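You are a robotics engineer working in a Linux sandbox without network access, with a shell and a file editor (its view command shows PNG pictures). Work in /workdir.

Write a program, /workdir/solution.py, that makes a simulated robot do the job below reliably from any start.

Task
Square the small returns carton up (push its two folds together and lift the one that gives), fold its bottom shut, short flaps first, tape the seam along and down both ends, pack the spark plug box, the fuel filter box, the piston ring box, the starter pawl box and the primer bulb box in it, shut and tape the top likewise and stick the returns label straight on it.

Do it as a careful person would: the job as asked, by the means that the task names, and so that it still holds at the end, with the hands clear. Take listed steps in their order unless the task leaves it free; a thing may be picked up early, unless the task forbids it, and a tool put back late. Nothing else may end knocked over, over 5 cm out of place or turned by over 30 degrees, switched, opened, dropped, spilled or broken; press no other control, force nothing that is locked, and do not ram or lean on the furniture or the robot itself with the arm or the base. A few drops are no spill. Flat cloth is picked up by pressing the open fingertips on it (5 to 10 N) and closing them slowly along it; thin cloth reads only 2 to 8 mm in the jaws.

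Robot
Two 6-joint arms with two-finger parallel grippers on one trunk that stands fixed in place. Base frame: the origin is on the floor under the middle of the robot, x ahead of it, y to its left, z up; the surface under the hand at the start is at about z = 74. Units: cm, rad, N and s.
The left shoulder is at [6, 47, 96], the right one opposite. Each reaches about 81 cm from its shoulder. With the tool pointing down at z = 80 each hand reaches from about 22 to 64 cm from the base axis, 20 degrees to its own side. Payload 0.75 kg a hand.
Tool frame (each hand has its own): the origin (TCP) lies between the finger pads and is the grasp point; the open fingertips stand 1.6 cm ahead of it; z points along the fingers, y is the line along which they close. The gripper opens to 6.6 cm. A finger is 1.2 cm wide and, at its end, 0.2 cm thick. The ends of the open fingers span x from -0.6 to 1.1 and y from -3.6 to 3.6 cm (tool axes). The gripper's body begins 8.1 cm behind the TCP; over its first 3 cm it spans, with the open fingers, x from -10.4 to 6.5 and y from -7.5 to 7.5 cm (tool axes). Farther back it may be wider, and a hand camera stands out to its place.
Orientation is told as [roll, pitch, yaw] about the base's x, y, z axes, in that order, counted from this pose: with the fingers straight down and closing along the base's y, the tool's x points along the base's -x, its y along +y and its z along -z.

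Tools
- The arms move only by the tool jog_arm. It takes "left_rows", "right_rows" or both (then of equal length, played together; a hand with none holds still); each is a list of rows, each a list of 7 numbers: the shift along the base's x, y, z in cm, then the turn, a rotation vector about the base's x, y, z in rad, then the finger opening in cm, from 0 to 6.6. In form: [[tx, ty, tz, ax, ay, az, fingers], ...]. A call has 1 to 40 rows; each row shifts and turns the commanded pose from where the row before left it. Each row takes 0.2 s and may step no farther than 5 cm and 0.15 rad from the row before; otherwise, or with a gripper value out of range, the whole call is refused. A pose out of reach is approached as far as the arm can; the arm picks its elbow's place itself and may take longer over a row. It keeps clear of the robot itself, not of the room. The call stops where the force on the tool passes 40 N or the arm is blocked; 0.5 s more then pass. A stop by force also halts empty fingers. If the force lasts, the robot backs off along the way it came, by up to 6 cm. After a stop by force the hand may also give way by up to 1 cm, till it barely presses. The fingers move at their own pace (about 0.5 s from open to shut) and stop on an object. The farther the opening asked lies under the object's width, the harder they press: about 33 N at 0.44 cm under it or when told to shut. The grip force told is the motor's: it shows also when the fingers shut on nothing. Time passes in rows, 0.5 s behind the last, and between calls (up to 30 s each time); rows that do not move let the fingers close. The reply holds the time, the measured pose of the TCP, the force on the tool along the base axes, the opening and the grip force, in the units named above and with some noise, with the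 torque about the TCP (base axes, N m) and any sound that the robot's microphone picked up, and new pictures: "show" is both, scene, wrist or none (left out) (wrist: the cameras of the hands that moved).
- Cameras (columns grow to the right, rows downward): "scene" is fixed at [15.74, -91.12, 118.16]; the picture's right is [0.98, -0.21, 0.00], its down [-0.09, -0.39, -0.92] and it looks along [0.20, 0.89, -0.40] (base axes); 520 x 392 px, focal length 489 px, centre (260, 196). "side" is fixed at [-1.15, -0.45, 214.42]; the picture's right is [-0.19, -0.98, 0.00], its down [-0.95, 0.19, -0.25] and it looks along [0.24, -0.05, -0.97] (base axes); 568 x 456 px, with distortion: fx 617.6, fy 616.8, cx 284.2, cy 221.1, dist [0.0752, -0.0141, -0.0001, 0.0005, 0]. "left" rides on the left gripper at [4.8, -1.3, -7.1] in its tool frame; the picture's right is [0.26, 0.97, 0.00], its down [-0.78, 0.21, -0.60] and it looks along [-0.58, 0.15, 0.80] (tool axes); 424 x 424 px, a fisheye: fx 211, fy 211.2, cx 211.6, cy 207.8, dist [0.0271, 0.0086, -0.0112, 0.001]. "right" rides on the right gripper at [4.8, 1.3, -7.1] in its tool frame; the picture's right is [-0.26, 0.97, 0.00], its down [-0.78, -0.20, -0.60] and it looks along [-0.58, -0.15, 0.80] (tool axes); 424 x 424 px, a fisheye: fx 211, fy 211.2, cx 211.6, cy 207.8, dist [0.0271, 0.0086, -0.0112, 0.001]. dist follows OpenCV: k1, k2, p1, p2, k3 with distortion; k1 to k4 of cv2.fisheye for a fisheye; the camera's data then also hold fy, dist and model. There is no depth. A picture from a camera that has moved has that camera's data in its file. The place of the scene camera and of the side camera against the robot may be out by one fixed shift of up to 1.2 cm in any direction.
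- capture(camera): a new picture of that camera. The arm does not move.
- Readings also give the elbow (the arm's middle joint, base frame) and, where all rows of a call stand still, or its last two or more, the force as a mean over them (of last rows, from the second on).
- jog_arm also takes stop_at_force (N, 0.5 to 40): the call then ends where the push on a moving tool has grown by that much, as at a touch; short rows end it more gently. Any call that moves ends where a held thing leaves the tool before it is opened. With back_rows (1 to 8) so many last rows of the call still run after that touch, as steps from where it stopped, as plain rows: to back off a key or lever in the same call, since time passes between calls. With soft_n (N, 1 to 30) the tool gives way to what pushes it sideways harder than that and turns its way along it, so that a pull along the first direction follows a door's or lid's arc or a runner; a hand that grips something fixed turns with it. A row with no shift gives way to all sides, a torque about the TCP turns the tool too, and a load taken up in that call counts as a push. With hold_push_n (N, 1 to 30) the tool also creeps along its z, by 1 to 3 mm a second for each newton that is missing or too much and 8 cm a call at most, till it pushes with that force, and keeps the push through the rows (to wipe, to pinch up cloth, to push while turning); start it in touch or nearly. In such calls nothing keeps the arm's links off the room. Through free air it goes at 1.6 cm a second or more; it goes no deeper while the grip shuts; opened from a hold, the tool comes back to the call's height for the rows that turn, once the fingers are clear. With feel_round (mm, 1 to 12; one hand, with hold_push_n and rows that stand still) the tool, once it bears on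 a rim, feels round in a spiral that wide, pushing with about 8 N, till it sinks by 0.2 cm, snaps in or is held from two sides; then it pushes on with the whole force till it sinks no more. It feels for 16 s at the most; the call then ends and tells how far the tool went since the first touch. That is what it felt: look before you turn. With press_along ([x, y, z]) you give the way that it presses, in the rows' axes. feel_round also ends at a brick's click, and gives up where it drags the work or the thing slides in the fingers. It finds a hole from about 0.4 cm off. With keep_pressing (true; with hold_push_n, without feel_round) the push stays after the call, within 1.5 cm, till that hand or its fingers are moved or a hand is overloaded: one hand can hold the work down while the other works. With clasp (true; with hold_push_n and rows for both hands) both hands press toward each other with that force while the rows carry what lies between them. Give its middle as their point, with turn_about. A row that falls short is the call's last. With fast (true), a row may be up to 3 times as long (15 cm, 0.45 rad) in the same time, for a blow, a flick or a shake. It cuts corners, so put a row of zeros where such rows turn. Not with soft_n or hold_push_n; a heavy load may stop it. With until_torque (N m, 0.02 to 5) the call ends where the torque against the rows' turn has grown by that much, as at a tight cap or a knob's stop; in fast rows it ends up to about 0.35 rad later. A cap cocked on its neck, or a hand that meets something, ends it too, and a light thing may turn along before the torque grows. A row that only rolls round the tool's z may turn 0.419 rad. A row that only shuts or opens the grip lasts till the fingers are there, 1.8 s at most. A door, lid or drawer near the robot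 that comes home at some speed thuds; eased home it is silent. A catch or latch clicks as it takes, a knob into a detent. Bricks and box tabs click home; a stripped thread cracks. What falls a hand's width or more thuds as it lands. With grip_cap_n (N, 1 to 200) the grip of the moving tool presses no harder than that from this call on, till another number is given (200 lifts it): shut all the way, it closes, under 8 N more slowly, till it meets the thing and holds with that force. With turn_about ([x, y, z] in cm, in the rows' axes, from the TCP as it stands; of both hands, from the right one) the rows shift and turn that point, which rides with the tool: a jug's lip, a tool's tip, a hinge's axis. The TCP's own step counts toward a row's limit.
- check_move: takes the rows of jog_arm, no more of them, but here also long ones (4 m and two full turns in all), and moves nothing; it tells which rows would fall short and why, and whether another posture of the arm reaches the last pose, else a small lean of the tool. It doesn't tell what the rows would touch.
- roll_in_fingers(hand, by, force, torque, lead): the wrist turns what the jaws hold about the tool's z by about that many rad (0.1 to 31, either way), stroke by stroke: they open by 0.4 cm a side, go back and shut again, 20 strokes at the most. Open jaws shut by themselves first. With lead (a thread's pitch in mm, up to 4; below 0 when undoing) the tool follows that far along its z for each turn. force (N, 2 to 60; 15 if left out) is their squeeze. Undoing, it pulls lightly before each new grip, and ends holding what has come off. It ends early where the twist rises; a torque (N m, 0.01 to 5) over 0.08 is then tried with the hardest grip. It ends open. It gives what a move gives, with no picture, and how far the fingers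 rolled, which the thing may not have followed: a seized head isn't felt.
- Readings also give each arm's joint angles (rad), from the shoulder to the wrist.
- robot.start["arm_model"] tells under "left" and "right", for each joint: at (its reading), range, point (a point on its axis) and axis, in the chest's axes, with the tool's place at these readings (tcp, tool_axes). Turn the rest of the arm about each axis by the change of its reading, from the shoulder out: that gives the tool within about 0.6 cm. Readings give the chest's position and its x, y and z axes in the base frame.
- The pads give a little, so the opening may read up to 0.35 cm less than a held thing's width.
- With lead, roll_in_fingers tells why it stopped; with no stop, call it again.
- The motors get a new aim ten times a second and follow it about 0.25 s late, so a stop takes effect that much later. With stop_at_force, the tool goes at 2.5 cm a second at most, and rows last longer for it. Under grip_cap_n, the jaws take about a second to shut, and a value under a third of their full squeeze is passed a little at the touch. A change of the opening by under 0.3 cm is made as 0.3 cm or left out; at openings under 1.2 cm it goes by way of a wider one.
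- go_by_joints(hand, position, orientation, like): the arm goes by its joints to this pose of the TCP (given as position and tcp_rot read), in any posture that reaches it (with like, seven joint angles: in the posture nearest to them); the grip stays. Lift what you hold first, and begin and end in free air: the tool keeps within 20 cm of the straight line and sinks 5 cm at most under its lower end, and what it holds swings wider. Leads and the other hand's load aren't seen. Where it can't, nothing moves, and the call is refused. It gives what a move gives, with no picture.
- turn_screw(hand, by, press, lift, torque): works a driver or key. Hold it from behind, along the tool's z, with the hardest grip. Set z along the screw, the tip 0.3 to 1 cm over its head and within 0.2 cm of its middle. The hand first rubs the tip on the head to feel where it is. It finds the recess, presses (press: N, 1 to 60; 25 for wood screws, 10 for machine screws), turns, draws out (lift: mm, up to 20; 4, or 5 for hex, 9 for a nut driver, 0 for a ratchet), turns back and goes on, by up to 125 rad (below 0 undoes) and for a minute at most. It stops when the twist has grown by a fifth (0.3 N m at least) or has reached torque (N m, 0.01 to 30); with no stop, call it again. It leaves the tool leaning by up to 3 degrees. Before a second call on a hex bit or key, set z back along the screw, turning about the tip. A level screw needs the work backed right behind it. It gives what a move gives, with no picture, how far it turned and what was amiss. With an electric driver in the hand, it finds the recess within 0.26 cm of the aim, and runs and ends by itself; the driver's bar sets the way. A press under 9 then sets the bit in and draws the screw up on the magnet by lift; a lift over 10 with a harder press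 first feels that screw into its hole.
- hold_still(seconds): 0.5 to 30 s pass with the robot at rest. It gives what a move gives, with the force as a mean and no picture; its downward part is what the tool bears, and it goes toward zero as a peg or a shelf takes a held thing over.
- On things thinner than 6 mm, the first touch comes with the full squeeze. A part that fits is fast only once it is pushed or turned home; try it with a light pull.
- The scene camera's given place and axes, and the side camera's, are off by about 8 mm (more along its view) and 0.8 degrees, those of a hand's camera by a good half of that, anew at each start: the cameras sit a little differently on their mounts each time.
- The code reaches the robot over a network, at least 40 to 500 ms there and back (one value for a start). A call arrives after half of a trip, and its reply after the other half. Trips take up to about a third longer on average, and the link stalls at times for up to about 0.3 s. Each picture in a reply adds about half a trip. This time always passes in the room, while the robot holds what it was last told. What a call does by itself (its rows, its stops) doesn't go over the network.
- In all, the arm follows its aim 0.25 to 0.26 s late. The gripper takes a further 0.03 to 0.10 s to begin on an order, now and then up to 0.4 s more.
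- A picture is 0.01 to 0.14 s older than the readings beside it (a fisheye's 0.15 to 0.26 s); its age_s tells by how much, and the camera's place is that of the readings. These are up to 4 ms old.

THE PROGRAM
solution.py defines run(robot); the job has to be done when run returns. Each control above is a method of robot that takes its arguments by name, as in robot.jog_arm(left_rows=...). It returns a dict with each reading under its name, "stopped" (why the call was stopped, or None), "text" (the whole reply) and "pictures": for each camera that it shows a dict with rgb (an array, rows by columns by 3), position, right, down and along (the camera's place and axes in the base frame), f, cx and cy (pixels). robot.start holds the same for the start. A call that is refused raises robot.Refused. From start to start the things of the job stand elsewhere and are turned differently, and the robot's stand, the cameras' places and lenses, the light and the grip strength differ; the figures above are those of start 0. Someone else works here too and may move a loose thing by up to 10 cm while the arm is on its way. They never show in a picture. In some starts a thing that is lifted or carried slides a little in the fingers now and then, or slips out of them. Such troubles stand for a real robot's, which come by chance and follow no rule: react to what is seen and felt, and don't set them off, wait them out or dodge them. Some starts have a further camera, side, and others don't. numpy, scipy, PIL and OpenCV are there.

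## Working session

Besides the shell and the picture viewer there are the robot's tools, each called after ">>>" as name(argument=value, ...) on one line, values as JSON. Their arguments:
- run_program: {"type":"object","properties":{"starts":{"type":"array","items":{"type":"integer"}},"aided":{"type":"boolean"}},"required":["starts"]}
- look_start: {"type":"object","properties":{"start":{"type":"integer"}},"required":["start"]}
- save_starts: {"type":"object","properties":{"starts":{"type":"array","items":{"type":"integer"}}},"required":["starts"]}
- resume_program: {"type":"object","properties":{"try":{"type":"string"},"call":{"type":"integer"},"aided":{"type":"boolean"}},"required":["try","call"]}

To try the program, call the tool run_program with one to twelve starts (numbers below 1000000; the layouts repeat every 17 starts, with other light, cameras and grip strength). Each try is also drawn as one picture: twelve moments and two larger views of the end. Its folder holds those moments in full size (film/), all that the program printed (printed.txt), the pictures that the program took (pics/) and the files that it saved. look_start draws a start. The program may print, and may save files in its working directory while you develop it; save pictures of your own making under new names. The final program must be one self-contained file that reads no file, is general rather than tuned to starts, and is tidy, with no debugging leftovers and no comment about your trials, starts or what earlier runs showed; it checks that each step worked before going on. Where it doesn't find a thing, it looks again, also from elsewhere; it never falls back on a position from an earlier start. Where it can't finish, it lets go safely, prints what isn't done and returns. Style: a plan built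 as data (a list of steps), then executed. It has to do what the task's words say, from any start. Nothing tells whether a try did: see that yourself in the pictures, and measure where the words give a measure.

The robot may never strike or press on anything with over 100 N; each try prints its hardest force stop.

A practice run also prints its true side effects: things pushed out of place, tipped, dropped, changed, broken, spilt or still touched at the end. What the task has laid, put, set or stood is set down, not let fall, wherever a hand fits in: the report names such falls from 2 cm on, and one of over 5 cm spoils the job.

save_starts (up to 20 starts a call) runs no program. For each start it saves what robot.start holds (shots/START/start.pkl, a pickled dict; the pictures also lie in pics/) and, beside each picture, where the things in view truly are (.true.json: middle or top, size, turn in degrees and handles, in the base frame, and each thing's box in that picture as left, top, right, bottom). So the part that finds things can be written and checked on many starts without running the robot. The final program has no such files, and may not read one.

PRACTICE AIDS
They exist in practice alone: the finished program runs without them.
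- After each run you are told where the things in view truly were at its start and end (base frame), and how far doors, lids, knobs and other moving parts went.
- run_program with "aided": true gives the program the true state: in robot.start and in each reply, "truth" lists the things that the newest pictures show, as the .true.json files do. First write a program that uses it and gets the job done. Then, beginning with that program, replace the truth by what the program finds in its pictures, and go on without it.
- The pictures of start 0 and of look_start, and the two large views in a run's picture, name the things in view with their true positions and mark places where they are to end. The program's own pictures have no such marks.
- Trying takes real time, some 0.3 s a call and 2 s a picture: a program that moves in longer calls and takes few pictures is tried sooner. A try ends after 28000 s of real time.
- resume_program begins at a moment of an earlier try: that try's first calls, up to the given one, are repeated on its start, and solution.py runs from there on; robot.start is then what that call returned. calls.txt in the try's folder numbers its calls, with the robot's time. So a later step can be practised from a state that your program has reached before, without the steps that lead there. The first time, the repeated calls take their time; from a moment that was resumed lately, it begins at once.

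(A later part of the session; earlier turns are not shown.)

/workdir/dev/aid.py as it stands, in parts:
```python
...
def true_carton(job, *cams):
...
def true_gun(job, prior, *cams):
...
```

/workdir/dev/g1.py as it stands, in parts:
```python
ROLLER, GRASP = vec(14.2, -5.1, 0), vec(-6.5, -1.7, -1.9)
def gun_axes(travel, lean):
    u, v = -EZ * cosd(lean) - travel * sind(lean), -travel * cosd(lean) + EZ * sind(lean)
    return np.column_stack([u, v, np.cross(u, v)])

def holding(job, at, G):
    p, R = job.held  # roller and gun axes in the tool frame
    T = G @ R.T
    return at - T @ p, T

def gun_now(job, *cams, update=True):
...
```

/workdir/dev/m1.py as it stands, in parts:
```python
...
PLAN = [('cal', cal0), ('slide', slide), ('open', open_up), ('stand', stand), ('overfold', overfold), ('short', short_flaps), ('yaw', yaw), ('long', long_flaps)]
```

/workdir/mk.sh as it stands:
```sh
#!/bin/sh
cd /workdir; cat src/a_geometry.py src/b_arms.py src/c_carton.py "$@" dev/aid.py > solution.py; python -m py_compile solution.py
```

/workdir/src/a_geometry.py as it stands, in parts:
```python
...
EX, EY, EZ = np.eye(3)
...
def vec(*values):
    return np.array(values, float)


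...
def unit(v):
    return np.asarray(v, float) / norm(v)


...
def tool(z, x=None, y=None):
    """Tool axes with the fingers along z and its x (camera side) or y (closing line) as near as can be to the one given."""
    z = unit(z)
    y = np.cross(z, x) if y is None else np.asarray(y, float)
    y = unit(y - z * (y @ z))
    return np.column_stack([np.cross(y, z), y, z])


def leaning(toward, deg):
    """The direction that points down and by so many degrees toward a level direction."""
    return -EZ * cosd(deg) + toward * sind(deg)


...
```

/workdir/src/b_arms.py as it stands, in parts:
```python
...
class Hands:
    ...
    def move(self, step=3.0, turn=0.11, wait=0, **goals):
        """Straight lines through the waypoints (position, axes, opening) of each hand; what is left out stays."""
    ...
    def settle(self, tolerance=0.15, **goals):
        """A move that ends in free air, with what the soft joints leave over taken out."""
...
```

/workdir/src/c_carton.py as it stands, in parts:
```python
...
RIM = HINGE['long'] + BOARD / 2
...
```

```bash
cd /workdir && cat dev/aid.py dev/m1.py dev/x1.py dev/g1.py dev/g2.py
```

```text
import pickle, glob, os
np.set_printoptions(precision=1, suppress=True, linewidth=200)
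class Log:
    calls = 0; truth = {}; joints = []; loud = True
_call = Hands.call
def call(self, name, **a):
    r = _call(self, name, **a); Log.calls += 1; Log.last = r if 'left_tcp_rot' in r else {**Log.last, **r}
    for t in r.get('truth') or []: Log.truth[t['name'].replace('small returns ', '')] = t
    if name == 'jog_arm':
        s = []
        for h in HANDS:
            if h + '_rows' in a:
                A = self[h]; (p, R), (q, S) = A.aim, A.pose
                s.append('%s%s e%s r%.0f F%s o%.2f' % (h[0], q, q - p, math.degrees(norm(rotvec(S @ R.T))), np.round(A.force).astype(int), A.opening))
        extra = [l for l in r['text'].split('\n') if not l.startswith(('time', 'left_', 'right_', 'chest', 'left joints', 'right joints', 'truth'))]
        if Log.loud or r['stopped'] or extra: print('#%d' % Log.calls, ' '.join(s), r['stopped'] or '', ' | '.join(extra)[:200])
    return r
Hands.call = call
_solve = Hands.solve
def solve(self, hand, pose, near):
    q, m = inverse(hand, *pose, near)
    if m < 0 or np.abs(q - near).max() > 0.7: print('WARN', hand, pose[0], 'margin %.2f' % m, near, q)
    return _solve(self, hand, pose, near)
Hands.solve = solve

def peek(job, *cams):
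    Log.truth = {}
    for c in cams or ('scene',): job.hands.call('capture', camera=c)
def true_carton(job, *cams):
    peek(job, *cams); T = Log.truth; c = job.carton
    if MOCK: return c
    ang = [t['now'] if 'back' not in n else 180 - t['now'] for n, t in T.items() if n.endswith(' wall')]
    if ang: c.angle = float(np.mean(ang))
    for w in WALLS:
        for e, en in ((-1, 'bottom'), (1, 'top')):
            t = T.get('carton %s %s flap' % (w, en))
            if t: c.flaps[w, e] = t['now']
    p0, R0 = c.p, c.R
    def res(x):
        c.p, c.R = p0 + x[:3], turned(x[3:]) @ R0; r = list(x * 1e-3); P = c.panels()
        for w in WALLS:
            t = T.get('carton %s wall' % w if w != 'front' else 'carton')
            if t and w != 'front': r += list(P[w].p - t['centre'])
            for e, en in ((-1, 'bottom'), (1, 'top')):
                t = T.get('carton %s %s flap' % (w, en))
                if t: r += list(c.flap(w, e)[0] - t['pivot']) + list(P[w, e].p - t['centre'])
        return r
    r = least_squares(res, np.zeros(6)); res(r.x)
    print('   CARTON#%d' % Log.calls, c.p, 'x az %.1f el %.1f' % (azimuth(c.R[:, 0]), math.degrees(math.asin(c.R[2, 0]))), 'z', np.round(c.R[:, 2] * 100).astype(int), 'angle %.1f' % c.angle,
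          ' '.join('%s%s%d' % (w[0], 'bt'[e > 0], a) for (w, e), a in c.flaps.items() if abs(a) > 0.5), 'fit %.2f' % np.abs(r.fun).max(),
          [(n, {k: v for k, v in t.items() if k not in ('name', 'box')}) for n, t in T.items() if 'tape' in n and 'gun' not in n] or '')
    return c

def key(r): return '%08.2f_%s' % (r['time'], '_'.join('%.0f' % v for v in (*r['left_position'], *r['right_position'])))
MOCK = False
def run(robot):
    Log.last = robot.start
    for t in robot.start.get('truth') or []: Log.truth[t['name'].replace('small returns ', '')] = t
    done = -1
    if robot.start['time'] > 0.5:
        fs = sorted(glob.glob('/workdir/state/*.pkl'), key=lambda f: (f.split('/')[-1][:-4] != key(robot.start), abs(float(f.split('/')[-1][:8]) - robot.start['time']), -os.path.getmtime(f)))
        state, name, Log.calls = pickle.load(open(fs[0], 'rb'))
        print('resumed after', name, fs[0].split('/')[-1], key(robot.start))
        job = Job(robot); thaw(job, state)
        done = [s[0] for s in PLAN].index(name)
    else:
        job = Job(robot)
    for name, step, *args in PLAN[done + 1:]:
        try: step(job, *args)
        except Failed as e: print('FAILED', name, e); return
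        if MOCK: print('==', name); continue
        job.hands.call('hold_still', seconds=0.5)
        print('== %s: call %d t%.0f' % (name, Log.calls, Log.last['time']))
        pickle.dump((freeze(job), name, Log.calls), open('/workdir/state/%s.pkl' % key(Log.last), 'wb'))
def pack(v):
    if type(v).__name__ in globals() and type(v) is globals()[type(v).__name__] and hasattr(v, '__dict__'):
        return ('@', type(v).__name__, {k: pack(x) for k, x in v.__dict__.items() if k != 'robot'})
    if isinstance(v, dict): return {k: pack(x) for k, x in v.items()}
    if isinstance(v, list): return [pack(x) for x in v]
    return v
def unpack(v):
    if isinstance(v, tuple) and len(v) == 3 and isinstance(v[0], str) and v[0] == '@':
        o = object.__new__(globals()[v[1]]); o.__dict__.update({k: unpack(x) for k, x in v[2].items()}); return o
    if isinstance(v, dict): return {k: unpack(x) for k, x in v.items()}
    if isinstance(v, list): return [unpack(x) for x in v]
    return v
def freeze(job): return pack(job)
def thaw(job, state):
    robot = job.hands.robot; job.__dict__.update(unpack(state).__dict__); job.hands.robot = robot
    for a in job.hands.arms.values(): a.read(robot.start)

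def true_gun(job, prior, *cams):
    peek(job, *cams)
    if MOCK: return None
    for c in ('side', 'scene', 'left', 'right'):
        if 'red tape gun' not in Log.truth: job.hands.call('capture', camera=c)
    t = Log.truth.get('red tape gun')
    if not t: print('   no gun in truth'); return None
    c = np.array(t['centre'], float); h = np.array(t['handles'][0], float)
    def res(x):
        G = turned(x) @ prior
        return [*((c + G @ vec(-9.34, -1.70, 0) - h) / 0.05), (math.degrees(math.acos(np.clip(G[2, 2], -1, 1))) - t.get('tilt', 0)) / 0.3,
                wrap(azimuth(G[:, 0]) - t['yaw']) / 0.3 * math.hypot(G[0, 0], G[1, 0]), *(x / 0.5)]
    return c, turned(least_squares(res, vec(0.01, 0.01, 0.01)).x) @ prior
class Job:
    def __init__(self, robot):
        self.hands = Hands(robot)
        self.carton = Carton(vec(42, 0, 75), np.column_stack([EY, EZ, EX]), 2)

def cal0(job):
    H = job.hands
    H['left'].offset = np.radians([-0.9, .1, -.8, 4.25, -.45, 2.3]); H['left'].mount = vec(*np.radians([.12, -.4, -.07]), -.43, .33, .4)
    H['right'].offset = np.radians([1.3, 0, 0, -3.25, -3.0, 5.05]); H['right'].mount = vec(*np.radians([-.15, -.2, .02]), -.65, -.03, .45)
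    for h in HANDS: H[h].rest()
    true_carton(job, "side")
    job.mat = vec(42.1, 0.7, MAT)

def slide(job):
    H, c = job.hands, job.carton
    def poses(p, yaw, dz):
        n = heading(yaw)
        return {h: (vec(*(p - SIDE[h] * 11 * n)[:2], 75.2 + dz), tool(leaning(SIDE[h] * n, 25), x=-SIDE[h] * n)) for h in HANDS}
    yaw = azimuth(c.R[:, 0]); goal = job.mat + vec(-1, -1, 0)
    H.swing(**poses(c.p, yaw, 8)); H.move(**poses(c.p, yaw, 1)); H.move(**poses(c.p, yaw, -0.5), step=0.6, wait=2)
    H.move(**poses(goal, 90, -0.5), step=0.7, turn=0.03, wait=1)
    H.move(**poses(goal, 90, 5))
    true_carton(job, 'scene')

def touch(c, name, r, lean, press=0.0, axial=0.0):
    middle, out, along, _ = c.wall(name)
    x = out * sind(lean) - along * cosd(lean)
    at = middle + out * (BOARD - press) + along * (r - SHORT / 2) + axial * c.R[:, 2]
    return at + 0.6 * x, tool(-out * cosd(lean) - along * sind(lean), x=x)

def follow(H, poses, **o):
    return H.move(**{h: [p[h] for p in poses] for h in poses[0]}, **o)

def open_up(job):
    H, c = job.hands, job.carton
    n = unit(c.R[:, 0] * vec(1, 1, 0)); left = vec(*(c.p + 18.5 * n)[:2], MAT)
    axes = np.column_stack([n, EZ, np.cross(n, EZ)])
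    def poses(angle, shift, r, gap=0, lift=0.0):
        fold = left - n * shift
        L = tool(leaning(-n, np.interp(angle, (15, 50), (26, 35))), x=n); R = tool(leaning(n, np.interp(angle, (2, 30, 50), (35, 45, 60))), x=-n)
        at = fold - 22 * n + 0.35 * EZ + r * (-n * cosd(angle) + EZ * sind(angle)) + np.interp(angle, (20, 50), (0, 0.35)) * (-n * sind(angle) - EZ * cosd(angle))
        return dict(left=(fold + n * (gap + 0.6 * L[:, 0] @ n) + EZ * (lift - 0.25 - 0.6 * L[2, 0]), L), right=(at + 0.6 * R[:, 0] + EZ * lift, R))
    def lying(angle, shift):
        return Carton(left - n * (shift + 11) + BOARD * EZ + 7.5 * (EZ * sind(angle) - n * cosd(angle)), axes, angle)
    def both(angle, shift, r1, r2, t1, t2, press=0.2):
        k = lying(angle, shift)
        return dict(left=touch(k, 'left', r1, angle - t1, press), right=touch(k, 'right', r2, 180 - angle - t2, press))
    H.move(**poses(2, 0, 16, 1, 5)); H.settle(**poses(2, 0, 16, 1, 1.2)); H.move(**poses(2, 0, 16, 1), step=0.5)
    H.move(**poses(2, 0, 14.4, -0.5), step=0.4, wait=1)
    follow(H, [poses(8, 0, 14.3, -.5), poses(15, 0.2, 14.2, -.5), poses(25, 0.8, 14.2, -.3), poses(40, 2.5, 14.5, -.2), poses(50, 4, 14.7, -.2)], step=0.8, wait=1)
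    true_carton(job, 'scene')
    for group in ([(50, 4, 1, 14.8, 38, 60), (50, 4, 3.5, 14.8, 42, 62)], [(65, 5.5, 3.5, 14.8, 50, 70), (80, 7, 3.5, 14.8, 55, 85)], [(90, 8, 3.5, 12.5, 60, 85)], [(100, 8, 3.5, 12.5, 64, 76, 0.3)]):
        follow(H, [both(*g) for g in group], step=0.8, wait=1)
        if true_carton(job, 'scene').angle < group[-1][0] - 25 and not MOCK: raise Failed('no')
    job.plan = lying(100, 8)

def stand(job):
    H = job.hands; k = job.plan
    def both(p, R, angle, l1, l2, press=0.3):
        c = Carton(p, R, angle)
        return dict(left=touch(c, 'left', 3.5, l1, press), right=touch(c, 'right', 12.5, l2, press))
    level = lambda a: rot(EX, a - 90) @ np.column_stack([EY, EZ, EX])
    top = vec(40, 0, 92)
    follow(H, [both(k.p + 3 * EZ, k.R, 100, 36, 4), both(top, level(100), 100, 4, 4)], step=1.0, turn=0.06, wait=1)
    true_carton(job, 'scene')
    for a0 in (0, 45):
        follow(H, [both(top, rot(EY, a) @ level(100), 100, 4, 4) for a in (a0 + 15, a0 + 30, a0 + 45)], step=1.0, turn=0.08, wait=1)
        true_carton(job, 'scene')

def overfold(job):
    H = job.hands
    def both(z, angle, press=0.3):
        c = Carton(vec(40, 0, z), rot(EY, 90) @ rot(EX, angle - 90) @ np.column_stack([EY, EZ, EX]), angle)
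        return dict(left=touch(c, 'left', 3.5, 4, press), right=touch(c, 'right', 12.5, 4, press))
    follow(H, [both(86.9, 100)], step=1.0, wait=1)
    true_carton(job, 'scene')
    for goal in (120, 135, 150):
        follow(H, [both(86.9, a) for a in np.linspace(100, goal, 8)], step=1.0, wait=1)
        true_carton(job, 'scene')
        follow(H, [both(86.9, a) for a in np.linspace(goal, 90, 8)] + [both(86.9, 90, -2.5)], step=1.0, wait=1)
        true_carton(job, 'scene')


def gaps(job, c, poses, tag=''):
    P = c.panels(); out = []
    for h, p in poses.items():
        d = {n: clearance(p, p[2] if len(p) > 2 else OPEN, [s], 1.2) for n, s in P.items()}
        n = min(d, key=d.get); out.append('%s %s %.1f m%.2f' % (h[0], n, d[n], inverse(h, *p[:2])[1]))
    if MOCK: print('   gaps', tag, out)

def short_flaps(job, end=-1):
    H, c = job.hands, job.carton
    def poses(a, r, off=0.0):
        out = {}
        for h in HANDS:
            hinge, way, normal = c.flap(h, end, a); o = c.wall(h)[1]; along = c.wall(h)[2]
            out[h] = (hinge + way * r + normal * (0.35 + off) + along * 1.5, tool(leaning(-o, np.interp(a, (0, 60), (35, 22))), x=-along), 0)
        k = copy.deepcopy(c); k.flaps['left', end] = k.flaps['right', end] = a; gaps(job, k, out, a)
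        return out
    H.move(**{h: (H[h].aim[0] + 6 * EZ,) for h in HANDS})
    H.settle(**poses(0, 4.5, 2))
    for goal in (90, 110, 130):
        follow(H, [poses(a, 4.2) for a in np.arange(max(0, c.flaps['left', end] - 10), goal + 1, 10)] + [poses(goal, 4.2)], step=1.0, wait=1)
        true_carton(job, 'scene', 'side')
        follow(H, [poses(a, 4.2) for a in np.arange(goal, 29, -20)], step=1.5, wait=1)
        true_carton(job, 'scene', 'side')
    H.move(**{h: (H[h].aim[0] + 7 * c.wall(h)[1] + 2 * EZ,) for h in HANDS})

def yaw(job):
    H, c = job.hands, job.carton
    def both(p, az, lean, press):
        k = Carton(p, rot(EZ, az - azimuth(c.R[:, 0])) @ c.R, c.angle); out = {}
        for h in HANDS:
            middle, o, along, _ = k.wall(h); z = rot(EZ, -lean * (1.25 if h == 'left' else 1)) @ -o
            R = tool(z, x=-along); out[h] = (middle + o * (BOARD - press + 0.6 * abs(R[:, 0] @ o)) + 0.5 * EZ, R, OPEN)
        gaps(job, k, out, az)
        return out
    az = azimuth(c.R[:, 0])
    H.move(**both(c.p, az, 0, -4)); H.move(**both(c.p, az, 0, 0.5), step=0.7, wait=1)
    true_carton(job, 'scene', 'side')
    goal = vec(39, -4, c.p[2])
    follow(H, [both(c.p + (goal - c.p) * t + EZ, az + (150 - az) * t, 40 * t, 0.5) for t in np.linspace(0, 1, 7)] + [both(goal, 150, 40, 0.5)], step=1.0, turn=0.05, wait=1)
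    H.move(**both(goal, 150, 40, -1), step=1)
    c.p, c.R = goal, rot(EZ, 150 - az) @ c.R
    true_carton(job, 'scene', 'side')
    H.move(left=(H['left'].aim[0] + vec(0, 12, 10),), right=(H['right'].aim[0] + vec(-4, -12, 8),))

def long_flaps(job, end=-1):
    H, c = job.hands, job.carton
    def poses(a, r, off=0.0):
        out = {}
        for h, w in (('left', 'back'), ('right', 'front')):
            hinge, way, normal = c.flap(w, end, a); o = c.wall(w)[1]
            R = tool(leaning(-o, 50), x=o)
            out[h] = (hinge + way * r + normal * (0.175 + off + 0.6 * abs(R[:, 0] @ normal)), R, OPEN)
        k = copy.deepcopy(c); k.flaps['front', end] = k.flaps['back', end] = a; gaps(job, k, out, a)
        return out
    H.swing(**poses(0, 5, 8)); H.settle(**poses(0, 5, 1.5))
    for goal in (45, 90, 100):
        follow(H, [poses(a, 5) for a in np.arange(max(0, c.flaps['front', end] - 10), goal + 1, 10)] + [poses(goal, 5)], step=1.0, wait=1)
        if true_carton(job, 'scene', 'side').flaps['front', end] < goal - 18 and not MOCK: raise Failed('jam')
        follow(H, [poses(a, 5) for a in np.arange(goal, 19, -20)], step=1.5, wait=1)
        true_carton(job, 'scene', 'side')
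    H.move(**{h: (H[h].aim[0] + vec(0, -10 * SIDE[h], 4),) for h in HANDS})

PLAN = [('cal', cal0), ('slide', slide), ('open', open_up), ('stand', stand), ('overfold', overfold), ('short', short_flaps), ('yaw', yaw), ('long', long_flaps)]
def creep(job, end=-1):
    H, c = job.hands, job.carton
    def poses(a, r=3.6, off=0.0):
        out = {}
        for h in HANDS:
            hinge, way, normal = c.flap(h, end, a); o = c.wall(h)[1]; along = c.wall(h)[2]
            out[h] = (hinge + way * r + normal * (0.35 + off) + along * 1.5, tool(leaning(-o, np.interp(a, (0, 60, 90, 150), (35, 22, 22, 2))) + along * 0.15, x=-along), 0)
        return out
    H.move(**poses(30, 4.2, 1))
    for goal, holds in ((145, 1), (145, 1), (145, 2), (155, 1)):
        follow(H, [poses(a) for a in np.arange(55, goal + 1, 10)], step=1.0, wait=1)
        for _ in range(holds): H.call('hold_still', seconds=30)
        true_carton(job, 'scene', 'side')
        follow(H, [poses(a) for a in np.arange(goal, 44, -20)], step=1.5, wait=1)
        true_carton(job, 'scene', 'side')
        if min(c.flaps[h, end] for h in HANDS) > 90: break
    H.move(**{h: (H[h].aim[0] + 7 * c.wall(h)[1] + 2 * EZ,) for h in HANDS})
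PLAN = PLAN[:6] + [('creep', creep)] + PLAN[6:]
ROLLER, GRASP = vec(14.2, -5.1, 0), vec(-6.5, -1.7, -1.9)
def gun_axes(travel, lean):
    u, v = -EZ * cosd(lean) - travel * sind(lean), -travel * cosd(lean) + EZ * sind(lean)
    return np.column_stack([u, v, np.cross(u, v)])

def holding(job, at, G):
    p, R = job.held  # roller and gun axes in the tool frame
    T = G @ R.T
    return at - T @ p, T

def gun_now(job, *cams, update=True):
    q, S = job.hands['right'].pose
    t = true_gun(job, S @ job.held[1], *cams)
    if t is None: return
    c, G = t; held = S.T @ (c + G @ ROLLER - q), S.T @ G
    if update: job.held = held
    k = job.carton
    print('   roller', c + G @ ROLLER, 'in carton', k.R.T @ (c + G @ ROLLER - k.p), 'w az %.1f el %.1f' % (azimuth(G[:, 2]), math.degrees(math.asin(G[2, 2]))), 'in tool', held[0], np.degrees(rotvec(held[1] @ DOWN)))

def pick(job):
    H = job.hands
    c, G = vec(53.4, -31.1, 76.9), rot(EZ, 10)
    job.gun = c, G
    R = G @ DOWN; at = c + G @ GRASP
    H.swing(right=(at + 14 * EZ, R, 4.6)); H.settle(right=(at + 5 * EZ, R)); H.settle(right=(at, R), step=1.5)
    H.move(right=(at, R, 0), wait=4)
    job.held = R.T @ (c + G @ ROLLER - at), R.T @ G
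    rim = c + G @ (ROLLER - 2.9 * EZ); G1 = gun_axes(heading(165), 40)
    def pose(t):
        Gt = between((rim, G), (rim, G1), t)[1]
        return holding(job, vec(rim[0], rim[1], TABLE + 1.15 * math.hypot(*Gt[:2, 2])) + 2.9 * Gt[:, 2], Gt)
    for part in ((0.1, 0.2, 0.3, 0.4, 0.5), (0.6, 0.7, 0.8, 0.9, 1.0)):
        H.move(right=[pose(t) for t in part], step=1.5, turn=0.06, wait=1)
        gun_now(job, 'scene', update=False)
    H.move(right=holding(job, vec(rim[0] - 6, rim[1], 82), gun_axes(heading(155), 10)), step=2, turn=0.06, wait=1)
    H['right'].learn()
    gun_now(job, 'scene', 'right')

def hold_flaps(job):
    H, c = job.hands, job.carton
    x = unit(c.R[:, 0] * vec(1, 1, 0)); R = tool(leaning(-x, 25), x=x)
    top = c.p + RIM * EZ + 7 * x + 0.6 * R[2, 0] * -EZ
    H.swing(left=(top + 9 * EZ, R, OPEN)); H.settle(left=(top + 6 * EZ,)); H.move(left=(top - 0.6 * EZ,), step=0.8, wait=1)
    true_carton(job, 'scene', 'side')

PLAN += [('pick', pick), ('hold', hold_flaps)]
def tape0(job):
    H, c = job.hands, job.carton
    x = unit(c.R[:, 0] * vec(1, 1, 0))
    H.move(left=(H['left'].aim[0] - 1.3 * EZ,), step=0.8, wait=1)
    top = c.p + RIM * EZ
    at = lambda s, h, lean: holding(job, top + s * x + h * EZ, gun_axes(x, lean))
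    H.move(right=[(H['right'].aim[0] + 10 * EZ,), at(-16, -3, -25)], step=2, turn=0.06); H.settle(right=at(-14, -6, -25), step=1)
    gun_now(job, 'scene', 'side')
def tape1(job):
    H, c = job.hands, job.carton
    x = unit(c.R[:, 0] * vec(1, 1, 0)); top = c.p + RIM * EZ
    at = lambda s, h, lean: holding(job, top + s * x + h * EZ, gun_axes(x, lean))
    def look():
        true_carton(job, 'scene'); gun_now(job, 'side', update=False)
    H.settle(right=at(-14, -6, -58), step=1.5, turn=0.06); gun_now(job, 'scene', 'side')
    H.move(right=at(-11.5, -6, -58), step=0.5, wait=2)
    H.move(right=at(-11.5, -3, -58), step=0.5, wait=1); look()
    H.move(right=at(-11.5, 0, -58), step=0.5, wait=1); look()
    H.move(right=[at(-12.5, 0.5, -50), at(-12.5, 2.3, -35), at(-10.3, 2.3, -20)], step=0.8, turn=0.05, wait=1); look()
    H.move(right=at(-10.3, 0.5, -20), step=0.5, wait=1); look()
    H.move(right=at(-6, 0.5, -15), step=0.5, wait=1); look()
    H.move(right=at(-2, 0.5, -15), step=0.5, wait=1); look()
PLAN += [('tape0', tape0), ('tape1', tape1)]
```

```bash
cd /workdir && ls runs | tail -5 && cat runs/024_start0/printed.txt | cut -c1-260 | tail -50 && ls runs/024_start0 runs/024_start0/pics | head -60 && cat mont.py zoom.py mock.py
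```

```text
020_start0
021_start0
022_start0
023_start0
024_start0
resumed after tape0 00355.70_33_0_94_63_-18_105.pkl 00355.70_33_0_94_63_-18_105
#171 r[ 70.5 -19.1  94.4] e[-0.1 -0.1  0.1] r1 F[-8 -2 -1] o2.17  
   roller [ 51.2 -10.4  85.3] in carton [-14.    0.1   1.6] w az -121.6 el 1.0 in tool [-22.7  -3.3  -2.9] [-0.1 -0.9 -1.4]
#174 r[ 68.9 -18.8  94.5] e[ 0.3 -1.  -0.3] r2 F[12 -1 -6] o2.17  
#175 r[ 68.8 -18.6  97.4] e[ 0.2 -0.9 -0.4] r3 F[ 9 -1 -7] o2.17  
   CARTON#176 [39.1 -3.3 86.8] x az 149.5 el 0.0 z [   0    0 -100] angle 87.4 fb88 ft2 rb90 bb90 lb93 fit 0.08 
   roller [49.9 -9.7 87.7] in carton [-12.5  -0.   -0.8] w az -122.1 el -0.0 in tool [-22.8  -3.   -2.8] [ 0.5 -0.8 -2.1]
#178 r[ 68.9 -18.6 100.3] e[ 0.3 -0.8 -0.5] r2 F[ 2 -2 -7] o2.17  heard: rip
   CARTON#179 [39.1 -3.3 86.8] x az 149.5 el 0.0 z [   0    0 -100] angle 87.4 fb88 ft2 rb90 bb90 lb93 fit 0.08 
   roller [49.9 -9.7 90.6] in carton [-12.5  -0.   -3.8] w az -121.8 el 0.0 in tool [-22.7  -3.   -2.7] [ 0.5 -0.6 -2.2]
#181 r[ 59.4 -12.1 113.7] e[ 0.3 -0.  -0.6] r1 F[ 7  3 -4] o2.17  
   CARTON#182 [39.1 -3.3 86.8] x az 149.6 el 0.0 z [   0    0 -100] angle 87.4 fb88 ft2 rb90 bb90 lb93 fit 0.08 
   roller [48.4 -8.1 94.2] in carton [-10.3   0.6  -7.3] w az -122.0 el -0.2 in tool [-22.4  -3.3  -2.4] [-0.9 -0.1 -2.2]
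#184 r[ 59.  -12.2 112.9] e[-0.  -0.1  0.3] r1 F[1 0 0] o2.17  
   CARTON#185 [39.1 -3.3 86.8] x az 149.5 el 0.0 z [   0    0 -100] angle 87.4 fb88 ft2 rb90 bb90 lb93 fit 0.08 
   roller [47.8 -8.  93.4] in carton [-9.8  0.4 -6.6] w az -121.3 el -0.9 in tool [-22.4  -3.5  -2.6] [-0.4 -0.2 -1.7]
#187 r[ 54.   -9.1 113.6] e[ 0.2 -0.1  0.2] r1 F[ 6  2 -2] o2.17  
   CARTON#188 [39.1 -3.3 86.8] x az 149.5 el 0.0 z [   0    0 -100] angle 87.4 fb88 ft2 rb90 bb90 lb93 fit 0.08 
   roller [44.2 -5.7 93.4] in carton [-5.5  0.5 -6.6] w az -120.8 el -0.9 in tool [-22.3  -3.7  -2.6] [ 0.1 -0.4 -1.2]
#190 r[ 50.6  -7.  113.6] e[ 0.2 -0.   0.2] r1 F[ 6  4 -2] o2.17  heard: snap
   CARTON#191 [39.1 -3.3 86.8] x az 149.5 el 0.0 z [   0    0 -100] angle 87.4 fb88 ft2 rb90 bb90 lb93 fit 0.08 
   roller [40.9 -3.7 93.3] in carton [-1.7  0.6 -6.5] w az -120.5 el -1.0 in tool [-22.3  -3.6  -2.5] [ 0.8 -0.2 -1.6]
== tape1: call 193 t380
runs/024_start0:
calls.txt
film
film.png
pics
printed.txt
solution.py

runs/024_start0/pics:
207_scene.json
207_scene.png
208_side.json
208_side.png
211_scene.json
211_scene.png
212_side.json
212_side.png
214_scene.json
214_scene.png
215_side.json
215_side.png
217_scene.json
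217_scene.png
218_side.json
218_side.png
220_scene.json
220_scene.png
221_side.json
221_side.png
223_scene.json
223_scene.png
224_side.json
224_side.png
226_scene.json
226_scene.png
227_side.json
227_side.png
import sys,cv2,numpy as np,glob,os
# usage: mont.py run scale cols item...   item = name[:x0,y0,x1,y1]; name like 006_scene or glob; -> view/a.png
run,sc,cols=sys.argv[1],float(sys.argv[2]),int(sys.argv[3])
d=glob.glob(f'/workdir/runs/{int(run):03d}_*')[0]
ims=[]
for it in sys.argv[4:]:
    crop=None;sl=None
    if ':' in it: it,c=it.split(':'); crop=list(map(int,c.split(',')))
    if '@' in it: it,sl=it.split('@')
    fs=sorted(glob.glob(it+'.png' if it.startswith('/') else f'{d}/{it}.png' if '/' in it else f'{d}/pics/{it}.png'))
    if sl: fs=eval('fs['+sl.replace('~',':')+']'); fs=[fs] if isinstance(fs,str) else fs
    if not fs: print('missing',it)
    for f in fs:
        im=cv2.imread(f)
        if crop: im=im[crop[1]:crop[3],crop[0]:crop[2]]
        im=cv2.resize(im,None,fx=sc,fy=sc,interpolation=cv2.INTER_CUBIC if sc>1 else cv2.INTER_AREA)
        cv2.putText(im,f.split('/')[-1][:-4],(3,14),0,0.5,(0,255,255),1)
        ims.append(im)
H=max(i.shape[0] for i in ims);W=max(i.shape[1] for i in ims)
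rows=(len(ims)+cols-1)//cols
M=np.zeros((H*rows,W*min(cols,len(ims)),3),np.uint8)
for k,i in enumerate(ims): M[k//cols*H:k//cols*H+i.shape[0],k%cols*W:k%cols*W+i.shape[1]]=i
cv2.imwrite('/workdir/view/a.png',M); print(M.shape)
import cv2,glob,numpy as np,sys
# zoom.py run n scale scene-crop side-crop
d=glob.glob(f'runs/{int(sys.argv[1]):03d}_*')[0]; n=int(sys.argv[2]); sc=float(sys.argv[3]); rows=[]
for it in sys.argv[4:]:
    cam,c=it.split(':'); x0,y0,x1,y1=map(int,c.split(','))
    rows.append(np.hstack([cv2.resize(cv2.imread(f)[y0:y1,x0:x1],None,fx=sc,fy=sc,interpolation=cv2.INTER_CUBIC) for f in sorted(glob.glob(f'{d}/pics/*{cam}.png'))[-n:]]))
W=max(r.shape[1] for r in rows); m=np.vstack([np.pad(r,((0,0),(0,W-r.shape[1]),(0,0))) for r in rows])
cv2.imwrite('view/a.png',(255*(m/255.)**0.7).astype(np.uint8)); print(m.shape)
"""kinematic dry run of solution.py:  python mock.py [state-key-prefix]"""
import sys,pickle,glob,numpy as np,os
from scipy.spatial.transform import Rotation as Rot
import solution as S
S.MOCK=True; S.Log.loud=len(sys.argv)>2
class R:
    class Refused(Exception): pass
    def __init__(s):
        s.start=pickle.load(open('shots/0/start.pkl','rb')); s.t=0
        s.q={h:np.delete(np.array(s.start[h+'_joint angles']),2) for h in S.HANDS}; s.g={h:6.6 for h in S.HANDS}
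        if len(sys.argv)>1 and sys.argv[1]!='-':
            f=max((f for f in glob.glob('state/*.pkl') if pickle.load(open(f,'rb'))[1]==sys.argv[1]),key=os.path.getmtime)
            j=S.unpack(pickle.load(open(f,'rb'))[0]); s.t=float(f[6:14])
            for h in S.HANDS: s.q[h]=j.hands[h].q-j.hands[h].offset; s.g[h]=j.hands[h].grip
            s.start={**s.start,**s.reply()}
    def reply(s):
        r=dict(time=s.t,stopped=None,text='',pictures={})
        for h in S.HANDS:
            p,M=S.forward(h,s.q[h])
            r.update({h+'_position':p-M@S.TIP,h+'_tcp_rot':Rot.from_matrix(M@S.DOWN).as_euler('xyz'),h+'_joint angles':np.insert(s.q[h],2,0),h+'_contact_force':[0,0,0],h+'_opening':s.g[h],h+'_gripper_force':0,h+'_moment':[0,0,0]})
        return r
    def jog_arm(s,**k):
        for h in S.HANDS:
            for row in k.get(h+'_rows',[]):
                assert np.linalg.norm(row[:3])<=5 and np.linalg.norm(row[3:6])<=0.15 and 0<=row[6]<=6.6,row
                p,M=S.forward(h,s.q[h]); M2=Rot.from_rotvec(row[3:6]).as_matrix()@M
                s.q[h]=S.inverse(h,p-M@S.TIP+row[:3]+M2@S.TIP,M2,s.q[h])[0]; s.g[h]=row[6]
        s.t+=0.5+0.2*len(k.get('left_rows',k.get('right_rows'))); return s.reply()
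    def capture(s,camera): return dict(time=s.t,pictures={camera:s.start.get('pictures',{}).get(camera)},text='',stopped=None)
    def hold_still(s,seconds): s.t+=seconds; return s.reply()
S.run(R())
```

View /workdir/start0/pics/000_scene.png

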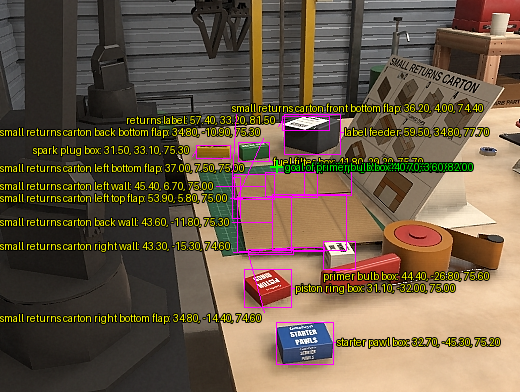

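```bash
cd /workdir && cat > dev/g2.py <<'EOF'
def tape0(job):
    pass
def roller_now(job):
    p, R = job.hands['right'].pose
    return p + R @ job.held[0]
def tape1(job):
    H, c = job.hands, job.carton
    x = unit(c.R[:, 0] * vec(1, 1, 0)); top = c.p + RIM * EZ
    at = lambda s, h, lean: holding(job, top + s * x + h * EZ, gun_axes(x, lean))
    def go(*pts, step=0.5, look=True):
        H.move(right=[at(*p) for p in pts], step=step, turn=0.05, wait=1)
        m = roller_now(job) - top
        q, S = H['right'].pose
        t = true_gun(job, S @ job.held[1], 'side') if look else None
        tr = t[0] + t[1] @ ROLLER - top if t else m
        print('     cmd', pts[-1], 'kin %.2f %.2f' % (m @ x, m[2]), 'true %.2f %.2f lat %.2f' % (tr @ x, tr[2], tr @ np.cross(EZ, x)))
    H.settle(right=at(-14, -6, -58), step=1.5, turn=0.06); gun_now(job, 'scene', 'side'); H.settle(right=at(-14, -6, -58))
    go((-11.5, -6, -58))
    go((-11.5, -3, -58))
    go((-11.5, -0.5, -50))
    go((-11.3, 0.3, -45))
    go((-10.8, 0.5, -40))
    go((-10, 0.3, -30))
    go((-8, 0, -20))
    go((-5, -0.2, -5))
    go((-2, -0.2, 0))
    go((1, -0.2, 0))
    true_carton(job, 'scene', 'left')
def tape2(job):
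    H, c = job.hands, job.carton
    H.move(left=(H['left'].aim[0] + 4 * EZ,), step=0.8, wait=1)
    true_carton(job, 'scene', 'side', 'left')
PLAN += [('tape0', tape0), ('tape1', tape1), ('tape2', tape2)]
EOF
./mk.sh dev/m1.py dev/x1.py dev/g1.py dev/g2.py && python mock.py tape0 | grep -E 'WARN|FAIL|=='
```

```text
== tape1
== tape2
```

>>> resume_program(try="023_start0", call=170, aided=true)

```text
start 0: the program ran to its end; ended at 392 s after 34 calls; force stops 0; side effects: rt gun is still touched; picture: runs/025_start0/film.png
truly, at the start (base frame, cm): spark plug box middle [31.5, 33.1, 75.3], turned 164.0 degrees; small returns carton inside top [40.7, 3.6, 82.0], turned -96.0 degrees; fuel filter box middle [41.8, 29.2, 75.7], turned -172.0 degrees; piston ring box middle [31.1, -32.0, 75.0], turned -162.0 degrees; starter pawl box middle [32.7, -45.3, 75.2], turned -3.0 degrees; primer bulb box middle [44.4, -26.8, 75.6], turned -94.0 degrees; returns label middle [57.4, 33.2, 81.5], turned -53.0 degrees; small returns carton left bottom flap middle [37.0, 7.5, 75.0], turned to 0.0 degrees (shut 90.0, open 0.0); small returns carton back bottom flap middle [34.8, -10.9, 75.3], turned to 0.0 degrees (shut 90.0, open 0.0); small returns carton left wall middle [45.4, 6.7, 75.0], turned to 2.0 degrees (shut 90.0, open 0.0); small returns carton right bottom flap middle [34.8, -14.4, 74.6], turned to -0.0 degrees (shut 90.0, open 0.0); small returns carton front bottom flap middle [36.2, 4.0, 74.4], turned to 0.0 degrees (shut 90.0, open 0.0); small returns carton back wall middle [43.6, -11.8, 75.3], turned to 178.0 degrees (shut 90.0, open 0.0); small returns carton right wall middle [43.3, -15.3, 74.6], turned to 2.0 degrees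 (shut 90.0, open 0.0); small returns carton left top flap middle [53.9, 5.8, 75.0], turned to 0.0 degrees (shut 90.0, open 0.0); label feeder middle [59.5, 34.8, 77.7], turned -53.0 degrees
truly, at the end (base frame, cm): small returns carton middle [35.0, -9.7, 86.8], turned -30.0 degrees; spark plug box middle [31.5, 33.1, 75.3], turned 164.0 degrees; small returns carton inside top [38.9, -3.1, 91.3], turned -30.0 degrees; fuel filter box middle [41.8, 29.2, 75.7], turned -172.0 degrees; piston ring box middle [31.1, -32.0, 75.0], turned -162.0 degrees; starter pawl box middle [32.7, -45.3, 75.2], turned -3.0 degrees; primer bulb box middle [44.4, -26.8, 75.6], turned -94.0 degrees; returns label middle [57.4, 33.2, 81.5], turned -53.0 degrees; small returns carton left bottom flap middle [32.7, 0.3, 91.3], turned to 93.4 degrees (shut 90.0, open 0.0); small returns carton front bottom flap middle [36.9, -6.4, 92.0], turned to 88.9 degrees (shut 90.0, open 0.0); small returns carton back bottom flap middle [41.4, -0.1, 91.9], turned to 90.3 degrees (shut 90.0, open 0.0); small returns carton left wall middle [29.5, 2.4, 86.8], turned to 87.4 degrees (shut 90.0, open 0.0); red tape gun middle [42.3, -4.8, 107.3], turned 148.0 degrees; small returns carton back wall middle [43.3, 3.2, 86.8], turned to 92.6 degrees (shut 90.0, open 0.0); small returns carton right bottom flap middle [45.6, -6.9, 91.5], turned to 90.0 degrees (shut 90.0, open 0.0); small returns carton left top flap middle [29.5, 2.4, 78.4], turned to -0.0 degrees (shut 90.0, open 0.0)
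truly, parts that move: small returns carton left bottom flap turns from 90 (shut) to 0 (open) degrees: 0 at the start, 0 to 93.5 on the way, 93.4 at the end; small returns carton back bottom flap turns from 90 (shut) to 0 (open) degrees: 0 at the start, 0 to 90.3 on the way, 90.3 at the end; small returns carton left wall turns from 90 (shut) to 0 (open) degrees: 2 at the start, 2 to 87.4 on the way, 87.4 at the end; small returns carton right bottom flap turns from 90 (shut) to 0 (open) degrees: -0 at the start, -0 to 90 on the way, 90 at the end; small returns carton front bottom flap turns from 90 (shut) to 0 (open) degrees: 0 at the start, 0 to 88.9 on the way, 88.9 at the end; small returns carton back wall turns from 90 (shut) to 0 (open) degrees: 178 at the start, 92.6 to 178 on the way, 92.6 at the end; small returns carton right wall turns from 90 (shut) to 0 (open) degrees: 2 at the start, 2 to 2 on the way, 2 at the end; small returns carton left top flap turns from 90 (shut) to 0 (open) degrees: 0 at the start, 0 to 0 on the way, -0 at the end
resumed after tape0 00355.70_33_0_94_63_-18_105.pkl 00355.70_33_0_94_63_-18_105
#171 r[ 70.4 -19.   94.5] e[-0.2 -0.   0.1] r0 F[-9 -2 -1] o2.17  
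#172 r[ 70.6 -19.   94.4] e[-0.   0.   0.1] r0 F[-8  0 -1] o2.17  
   roller [ 51.1 -10.2  85.7] in carton [-13.9   0.2   1.2] w az -121.7 el 1.0 in tool [-22.7  -3.4  -2.8] [-0.4 -0.5 -1. ]
#175 r[ 70.8 -19.1  94.7] e[ 0.1 -0.1 -0.2] r1 F[-9  0 -2] o2.17  
#176 r[ 70.7 -18.9  94.8] e[ 0.   0.1 -0. ] r0 F[-7 -2 -2] o2.17  
#177 r[ 69.1 -18.6  94.7] e[ 0.6 -0.8 -0.1] r1 F[10 -1 -7] o2.17  
     cmd (-11.5, -6, -58) kin -12.49 -6.43 true -12.58 -6.66 lat 0.22
#179 r[ 68.9 -18.4  96.9] e[ 0.4 -0.7 -0.9] r2 F[ 5 -1 -7] o2.18  heard: rip
     cmd (-11.5, -3, -58) kin -12.34 -4.39 true -12.53 -4.88 lat 0.00
#181 r[ 67.8 -17.5 102.6] e[ 0.4 -0.5 -0.6] r1 F[10  1 -6] o2.18  
     cmd (-11.5, -0.5, -50) kin -12.29 -1.38 true -12.63 -1.79 lat 0.05
#183 r[ 66.9 -16.9 105.1] e[ 0.6 -0.6 -0.6] r1 F[10 -1 -6] o2.18  
     cmd (-11.3, 0.3, -45) kin -12.27 -0.52 true -12.63 -0.93 lat 0.12
#185 r[ 65.5 -16.3 107. ] e[ 0.8 -0.9 -0.5] r2 F[10 -2 -5] o2.18  
     cmd (-10.8, 0.5, -40) kin -12.21 -0.35 true -12.63 -0.59 lat 0.09
#187 r[ 62.3 -14.4 109.8] e[ 0.8 -0.8 -0.3] r2 F[11  0 -4] o2.22  heard: rip
     cmd (-10, 0.3, -30) kin -11.59 -0.41 true -12.47 -0.77 lat 0.14
#189 r[ 58.  -11.7 111.8] e[ 1.  -0.8 -0.3] r2 F[11  0 -4] o2.34  
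     cmd (-8, 0, -20) kin -9.99 -0.65 true -12.64 -1.49 lat 0.02
#191 r[ 51.   -7.3 113.5] e[ 1.3 -0.8 -0.5] r3 F[10  0 -6] o2.51  
     cmd (-5, -0.2, -5) kin -7.62 -0.95 true -12.51 -0.99 lat -0.14
#193 r[ 45.5  -4.  115.5] e[ 0.1 -0.   1. ] r2 F[4 3 0] o2.17  heard: rip, snap, rip
     cmd (-2, -0.2, 0) kin -1.58 0.87 true -0.89 1.23 lat -0.22
#195 r[ 43.1  -2.5 115.5] e[0.2 0.  1. ] r2 F[4 2 0] o2.17  heard: rip
     cmd (1, -0.2, 0) kin 1.41 0.88 true 1.97 1.22 lat -0.37
   CARTON#198 [39.1 -3.3 86.8] x az 149.5 el 0.0 z [   0    0 -100] angle 87.4 fb88 ft2 rb90 bb90 lb93 fit 0.09 
== tape1: call 199 t389
#200 l[33.1  0.1 94.2] e[ 0.  -0.1 -0.2] r0 F[ 0  0 -3] o6.60  
   CARTON#203 [39.1 -3.3 86.8] x az 149.6 el 0.0 z [   0    0 -100] angle 87.4 fb88 ft2 rb90 bb90 lb93 fit 0.07 
== tape2: call 204 t392
```

```bash
cd /workdir && ls runs/025_start0/pics | grep png | tr '\n' ' ' && python zoom.py 25 2 4 scene:260,80,400,210 side:230,90,370,230
```

```text
209_scene.png 210_side.png 214_side.png 216_side.png 218_side.png 220_side.png 222_side.png 224_side.png 226_side.png 229_side.png 231_side.png 233_side.png 234_scene.png 235_left.png 238_scene.png 239_side.png 240_left.png (1080, 1120, 3)
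```

View /workdir/view/a.png

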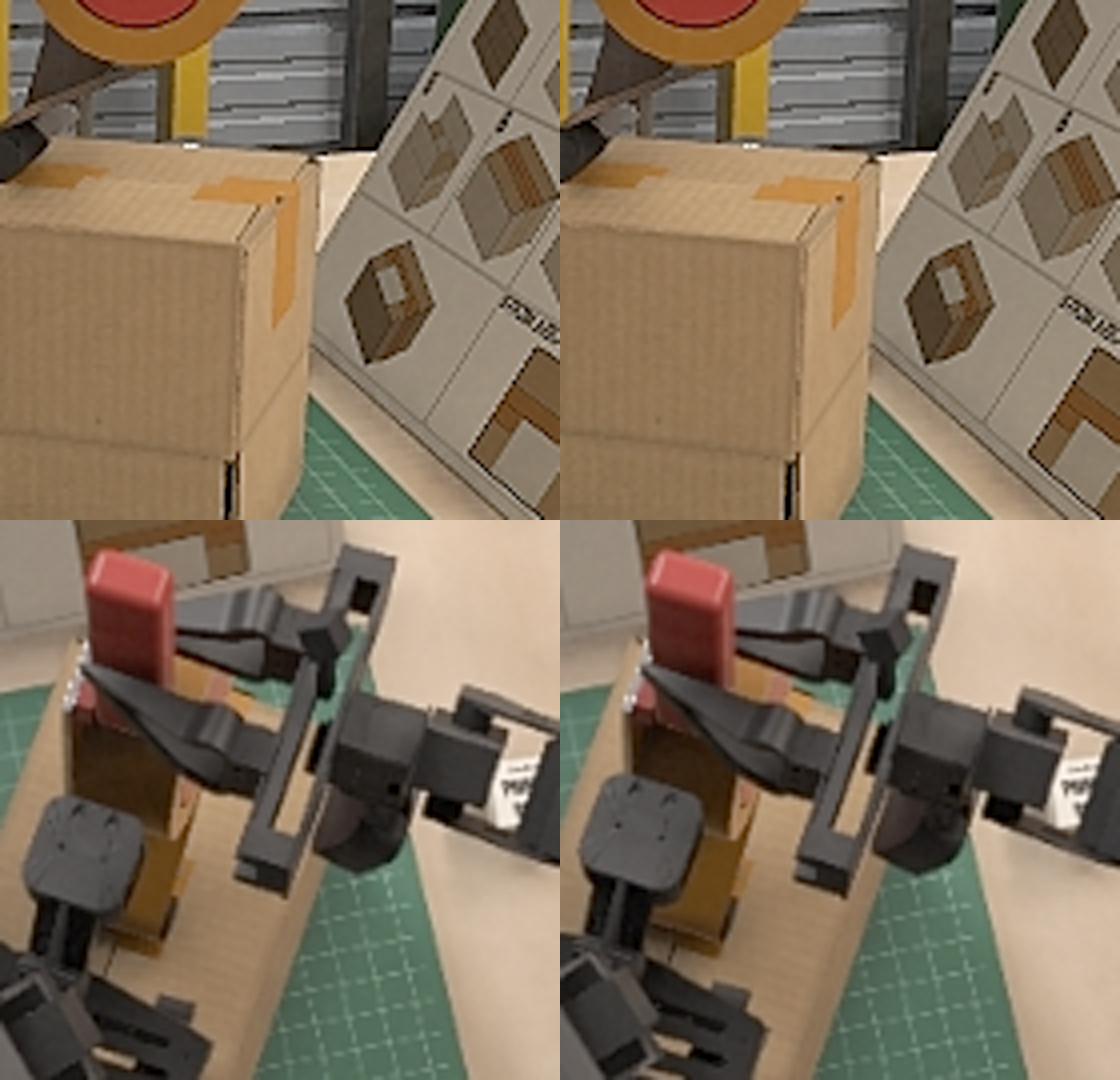

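```bash
cd /workdir
cat > dev/g2.py <<'EOF'
def tape0(job):
    pass
def roller_now(job):
    p, R = job.hands['right'].pose
    return p + R @ job.held[0]
class Pass:
    def __init__(self, job):
        c = job.carton
        self.job, self.x, self.top = job, unit(c.R[:, 0] * vec(1, 1, 0)), c.p + RIM * EZ
    def at(self, s, h, lean): return holding(self.job, self.top + s * self.x + h * EZ, gun_axes(self.x, lean))
    def now(self):
        m = roller_now(self.job) - self.top
        return vec(m @ self.x, m[2])
    def go(self, *pts, step=0.5, look=True):
        job = self.job; H = job.hands
        H.move(right=[self.at(*p) for p in pts], step=step, turn=0.05, wait=1)
        m = self.now(); q, S = H['right'].pose
        t = true_gun(job, S @ job.held[1], 'side') if look else None
        tr = t[0] + t[1] @ ROLLER - self.top if t else vec(0, 0, 0)
        print('     cmd', np.array(pts[-1]), 'kin %.2f %.2f' % tuple(m), 'true %.2f %.2f lat %.2f' % (tr @ self.x, tr[2], tr @ np.cross(EZ, self.x)))
        return m
def tape1(job):
    H = job.hands; P = Pass(job)
    H.settle(right=P.at(-14, -6, -50), step=1.5, turn=0.06); gun_now(job, 'scene', 'side'); H.settle(right=P.at(-14, -6, -50))
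    P.go((-11.5, -6, -50))
    m = P.go((-11.5, -2, -50)); h = -2
    for _ in range(5):
        h += min(1.5, 1.3 - m[1]); m = P.go((-11.5, h, -50 if m[1] < -1 else -42))
        if m[1] > 0.9: break
    P.go((-10.5, 2.0, -35))
    m = P.go((-10.5, 0.0, -30))
    for s, lean in ((-8, -15), (-4, 0), (1, 5)):
        m = P.go((s, m[1] - 1.0, lean))
    true_carton(job, 'scene')
def tape2(job):
    H, c = job.hands, job.carton; P = Pass(job)
    n = np.cross(P.x, EZ); R = tool(leaning(-n, 45), x=n)
    at = P.top + n * 5.5 + 0.6 * abs(R[2, 0]) * EZ
    H.move(left=(H['left'].aim[0] + 5 * EZ,), step=0.8, wait=1)
    true_carton(job, 'scene')
    H.move(left=[(H['left'].aim[0] + 12 * n,), (at + 4 * EZ + 6 * n, R), (at + 2 * EZ,)]); H.move(left=(at - 1.6 * EZ,), step=0.8, wait=1)
    true_carton(job, 'scene', 'side')
def tape3(job):
    H = job.hands; P = Pass(job); m = P.now()
    for s, lean in ((5, 15), (8, 30), (10.5, 42), (12, 48), (13.2, 52)):
        m = P.go((s, m[1] - 1.0 if s < 11 else 0, lean))
    m = P.go((13.2, -0.5, 60))
    m = P.go((11.5, -0.8, 60))
    for h in (-3, -6, -7): m = P.go((m[0] - 1.0, h, 62))
    true_carton(job, 'scene', 'side')
def tape4(job):
    H = job.hands; P = Pass(job); m = P.now()
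    for lean in (50, 40, 32, 24): m = P.go((11.5, m[1], lean))
    P.go((16, m[1], 30))
    P.go((16, 5, 30), step=2)
    true_carton(job, 'scene', 'side')
PLAN += [('tape0', tape0), ('tape1', tape1), ('tape2', tape2), ('tape3', tape3), ('tape4', tape4)]
EOF
./mk.sh dev/m1.py dev/x1.py dev/g1.py dev/g2.py && python mock.py tape0 | grep -E 'WARN|FAIL|=='
```

```text
== tape1
== tape2
WARN right [ 37.    0.9 107.7] margin -0.02 [ 1.   0.2  2.   3.   0.6 -0.1] [ 1.   0.2  2.   3.1  0.6 -0.1]
WARN right [ 36.6   1.1 107.6] margin -0.04 [ 1.   0.2  2.   3.1  0.6 -0.1] [ 1.   0.2  2.   3.1  0.7 -0.2]
WARN right [ 36.2   1.3 107.4] margin -0.06 [ 1.   0.2  2.   3.1  0.7 -0.2] [ 1.   0.2  2.   3.1  0.7 -0.2]
WARN right [ 35.8   1.6 107.3] margin -0.08 [ 1.   0.2  2.   3.1  0.7 -0.2] [ 1.   0.2  2.   3.1  0.7 -0.2]
WARN right [ 35.4   1.8 107.1] margin -0.08 [ 1.   0.2  2.   3.1  0.7 -0.2] [ 1.   0.2  2.  -3.1  0.7 -0.2]
FAILED tape3 the right hand cannot get there
```

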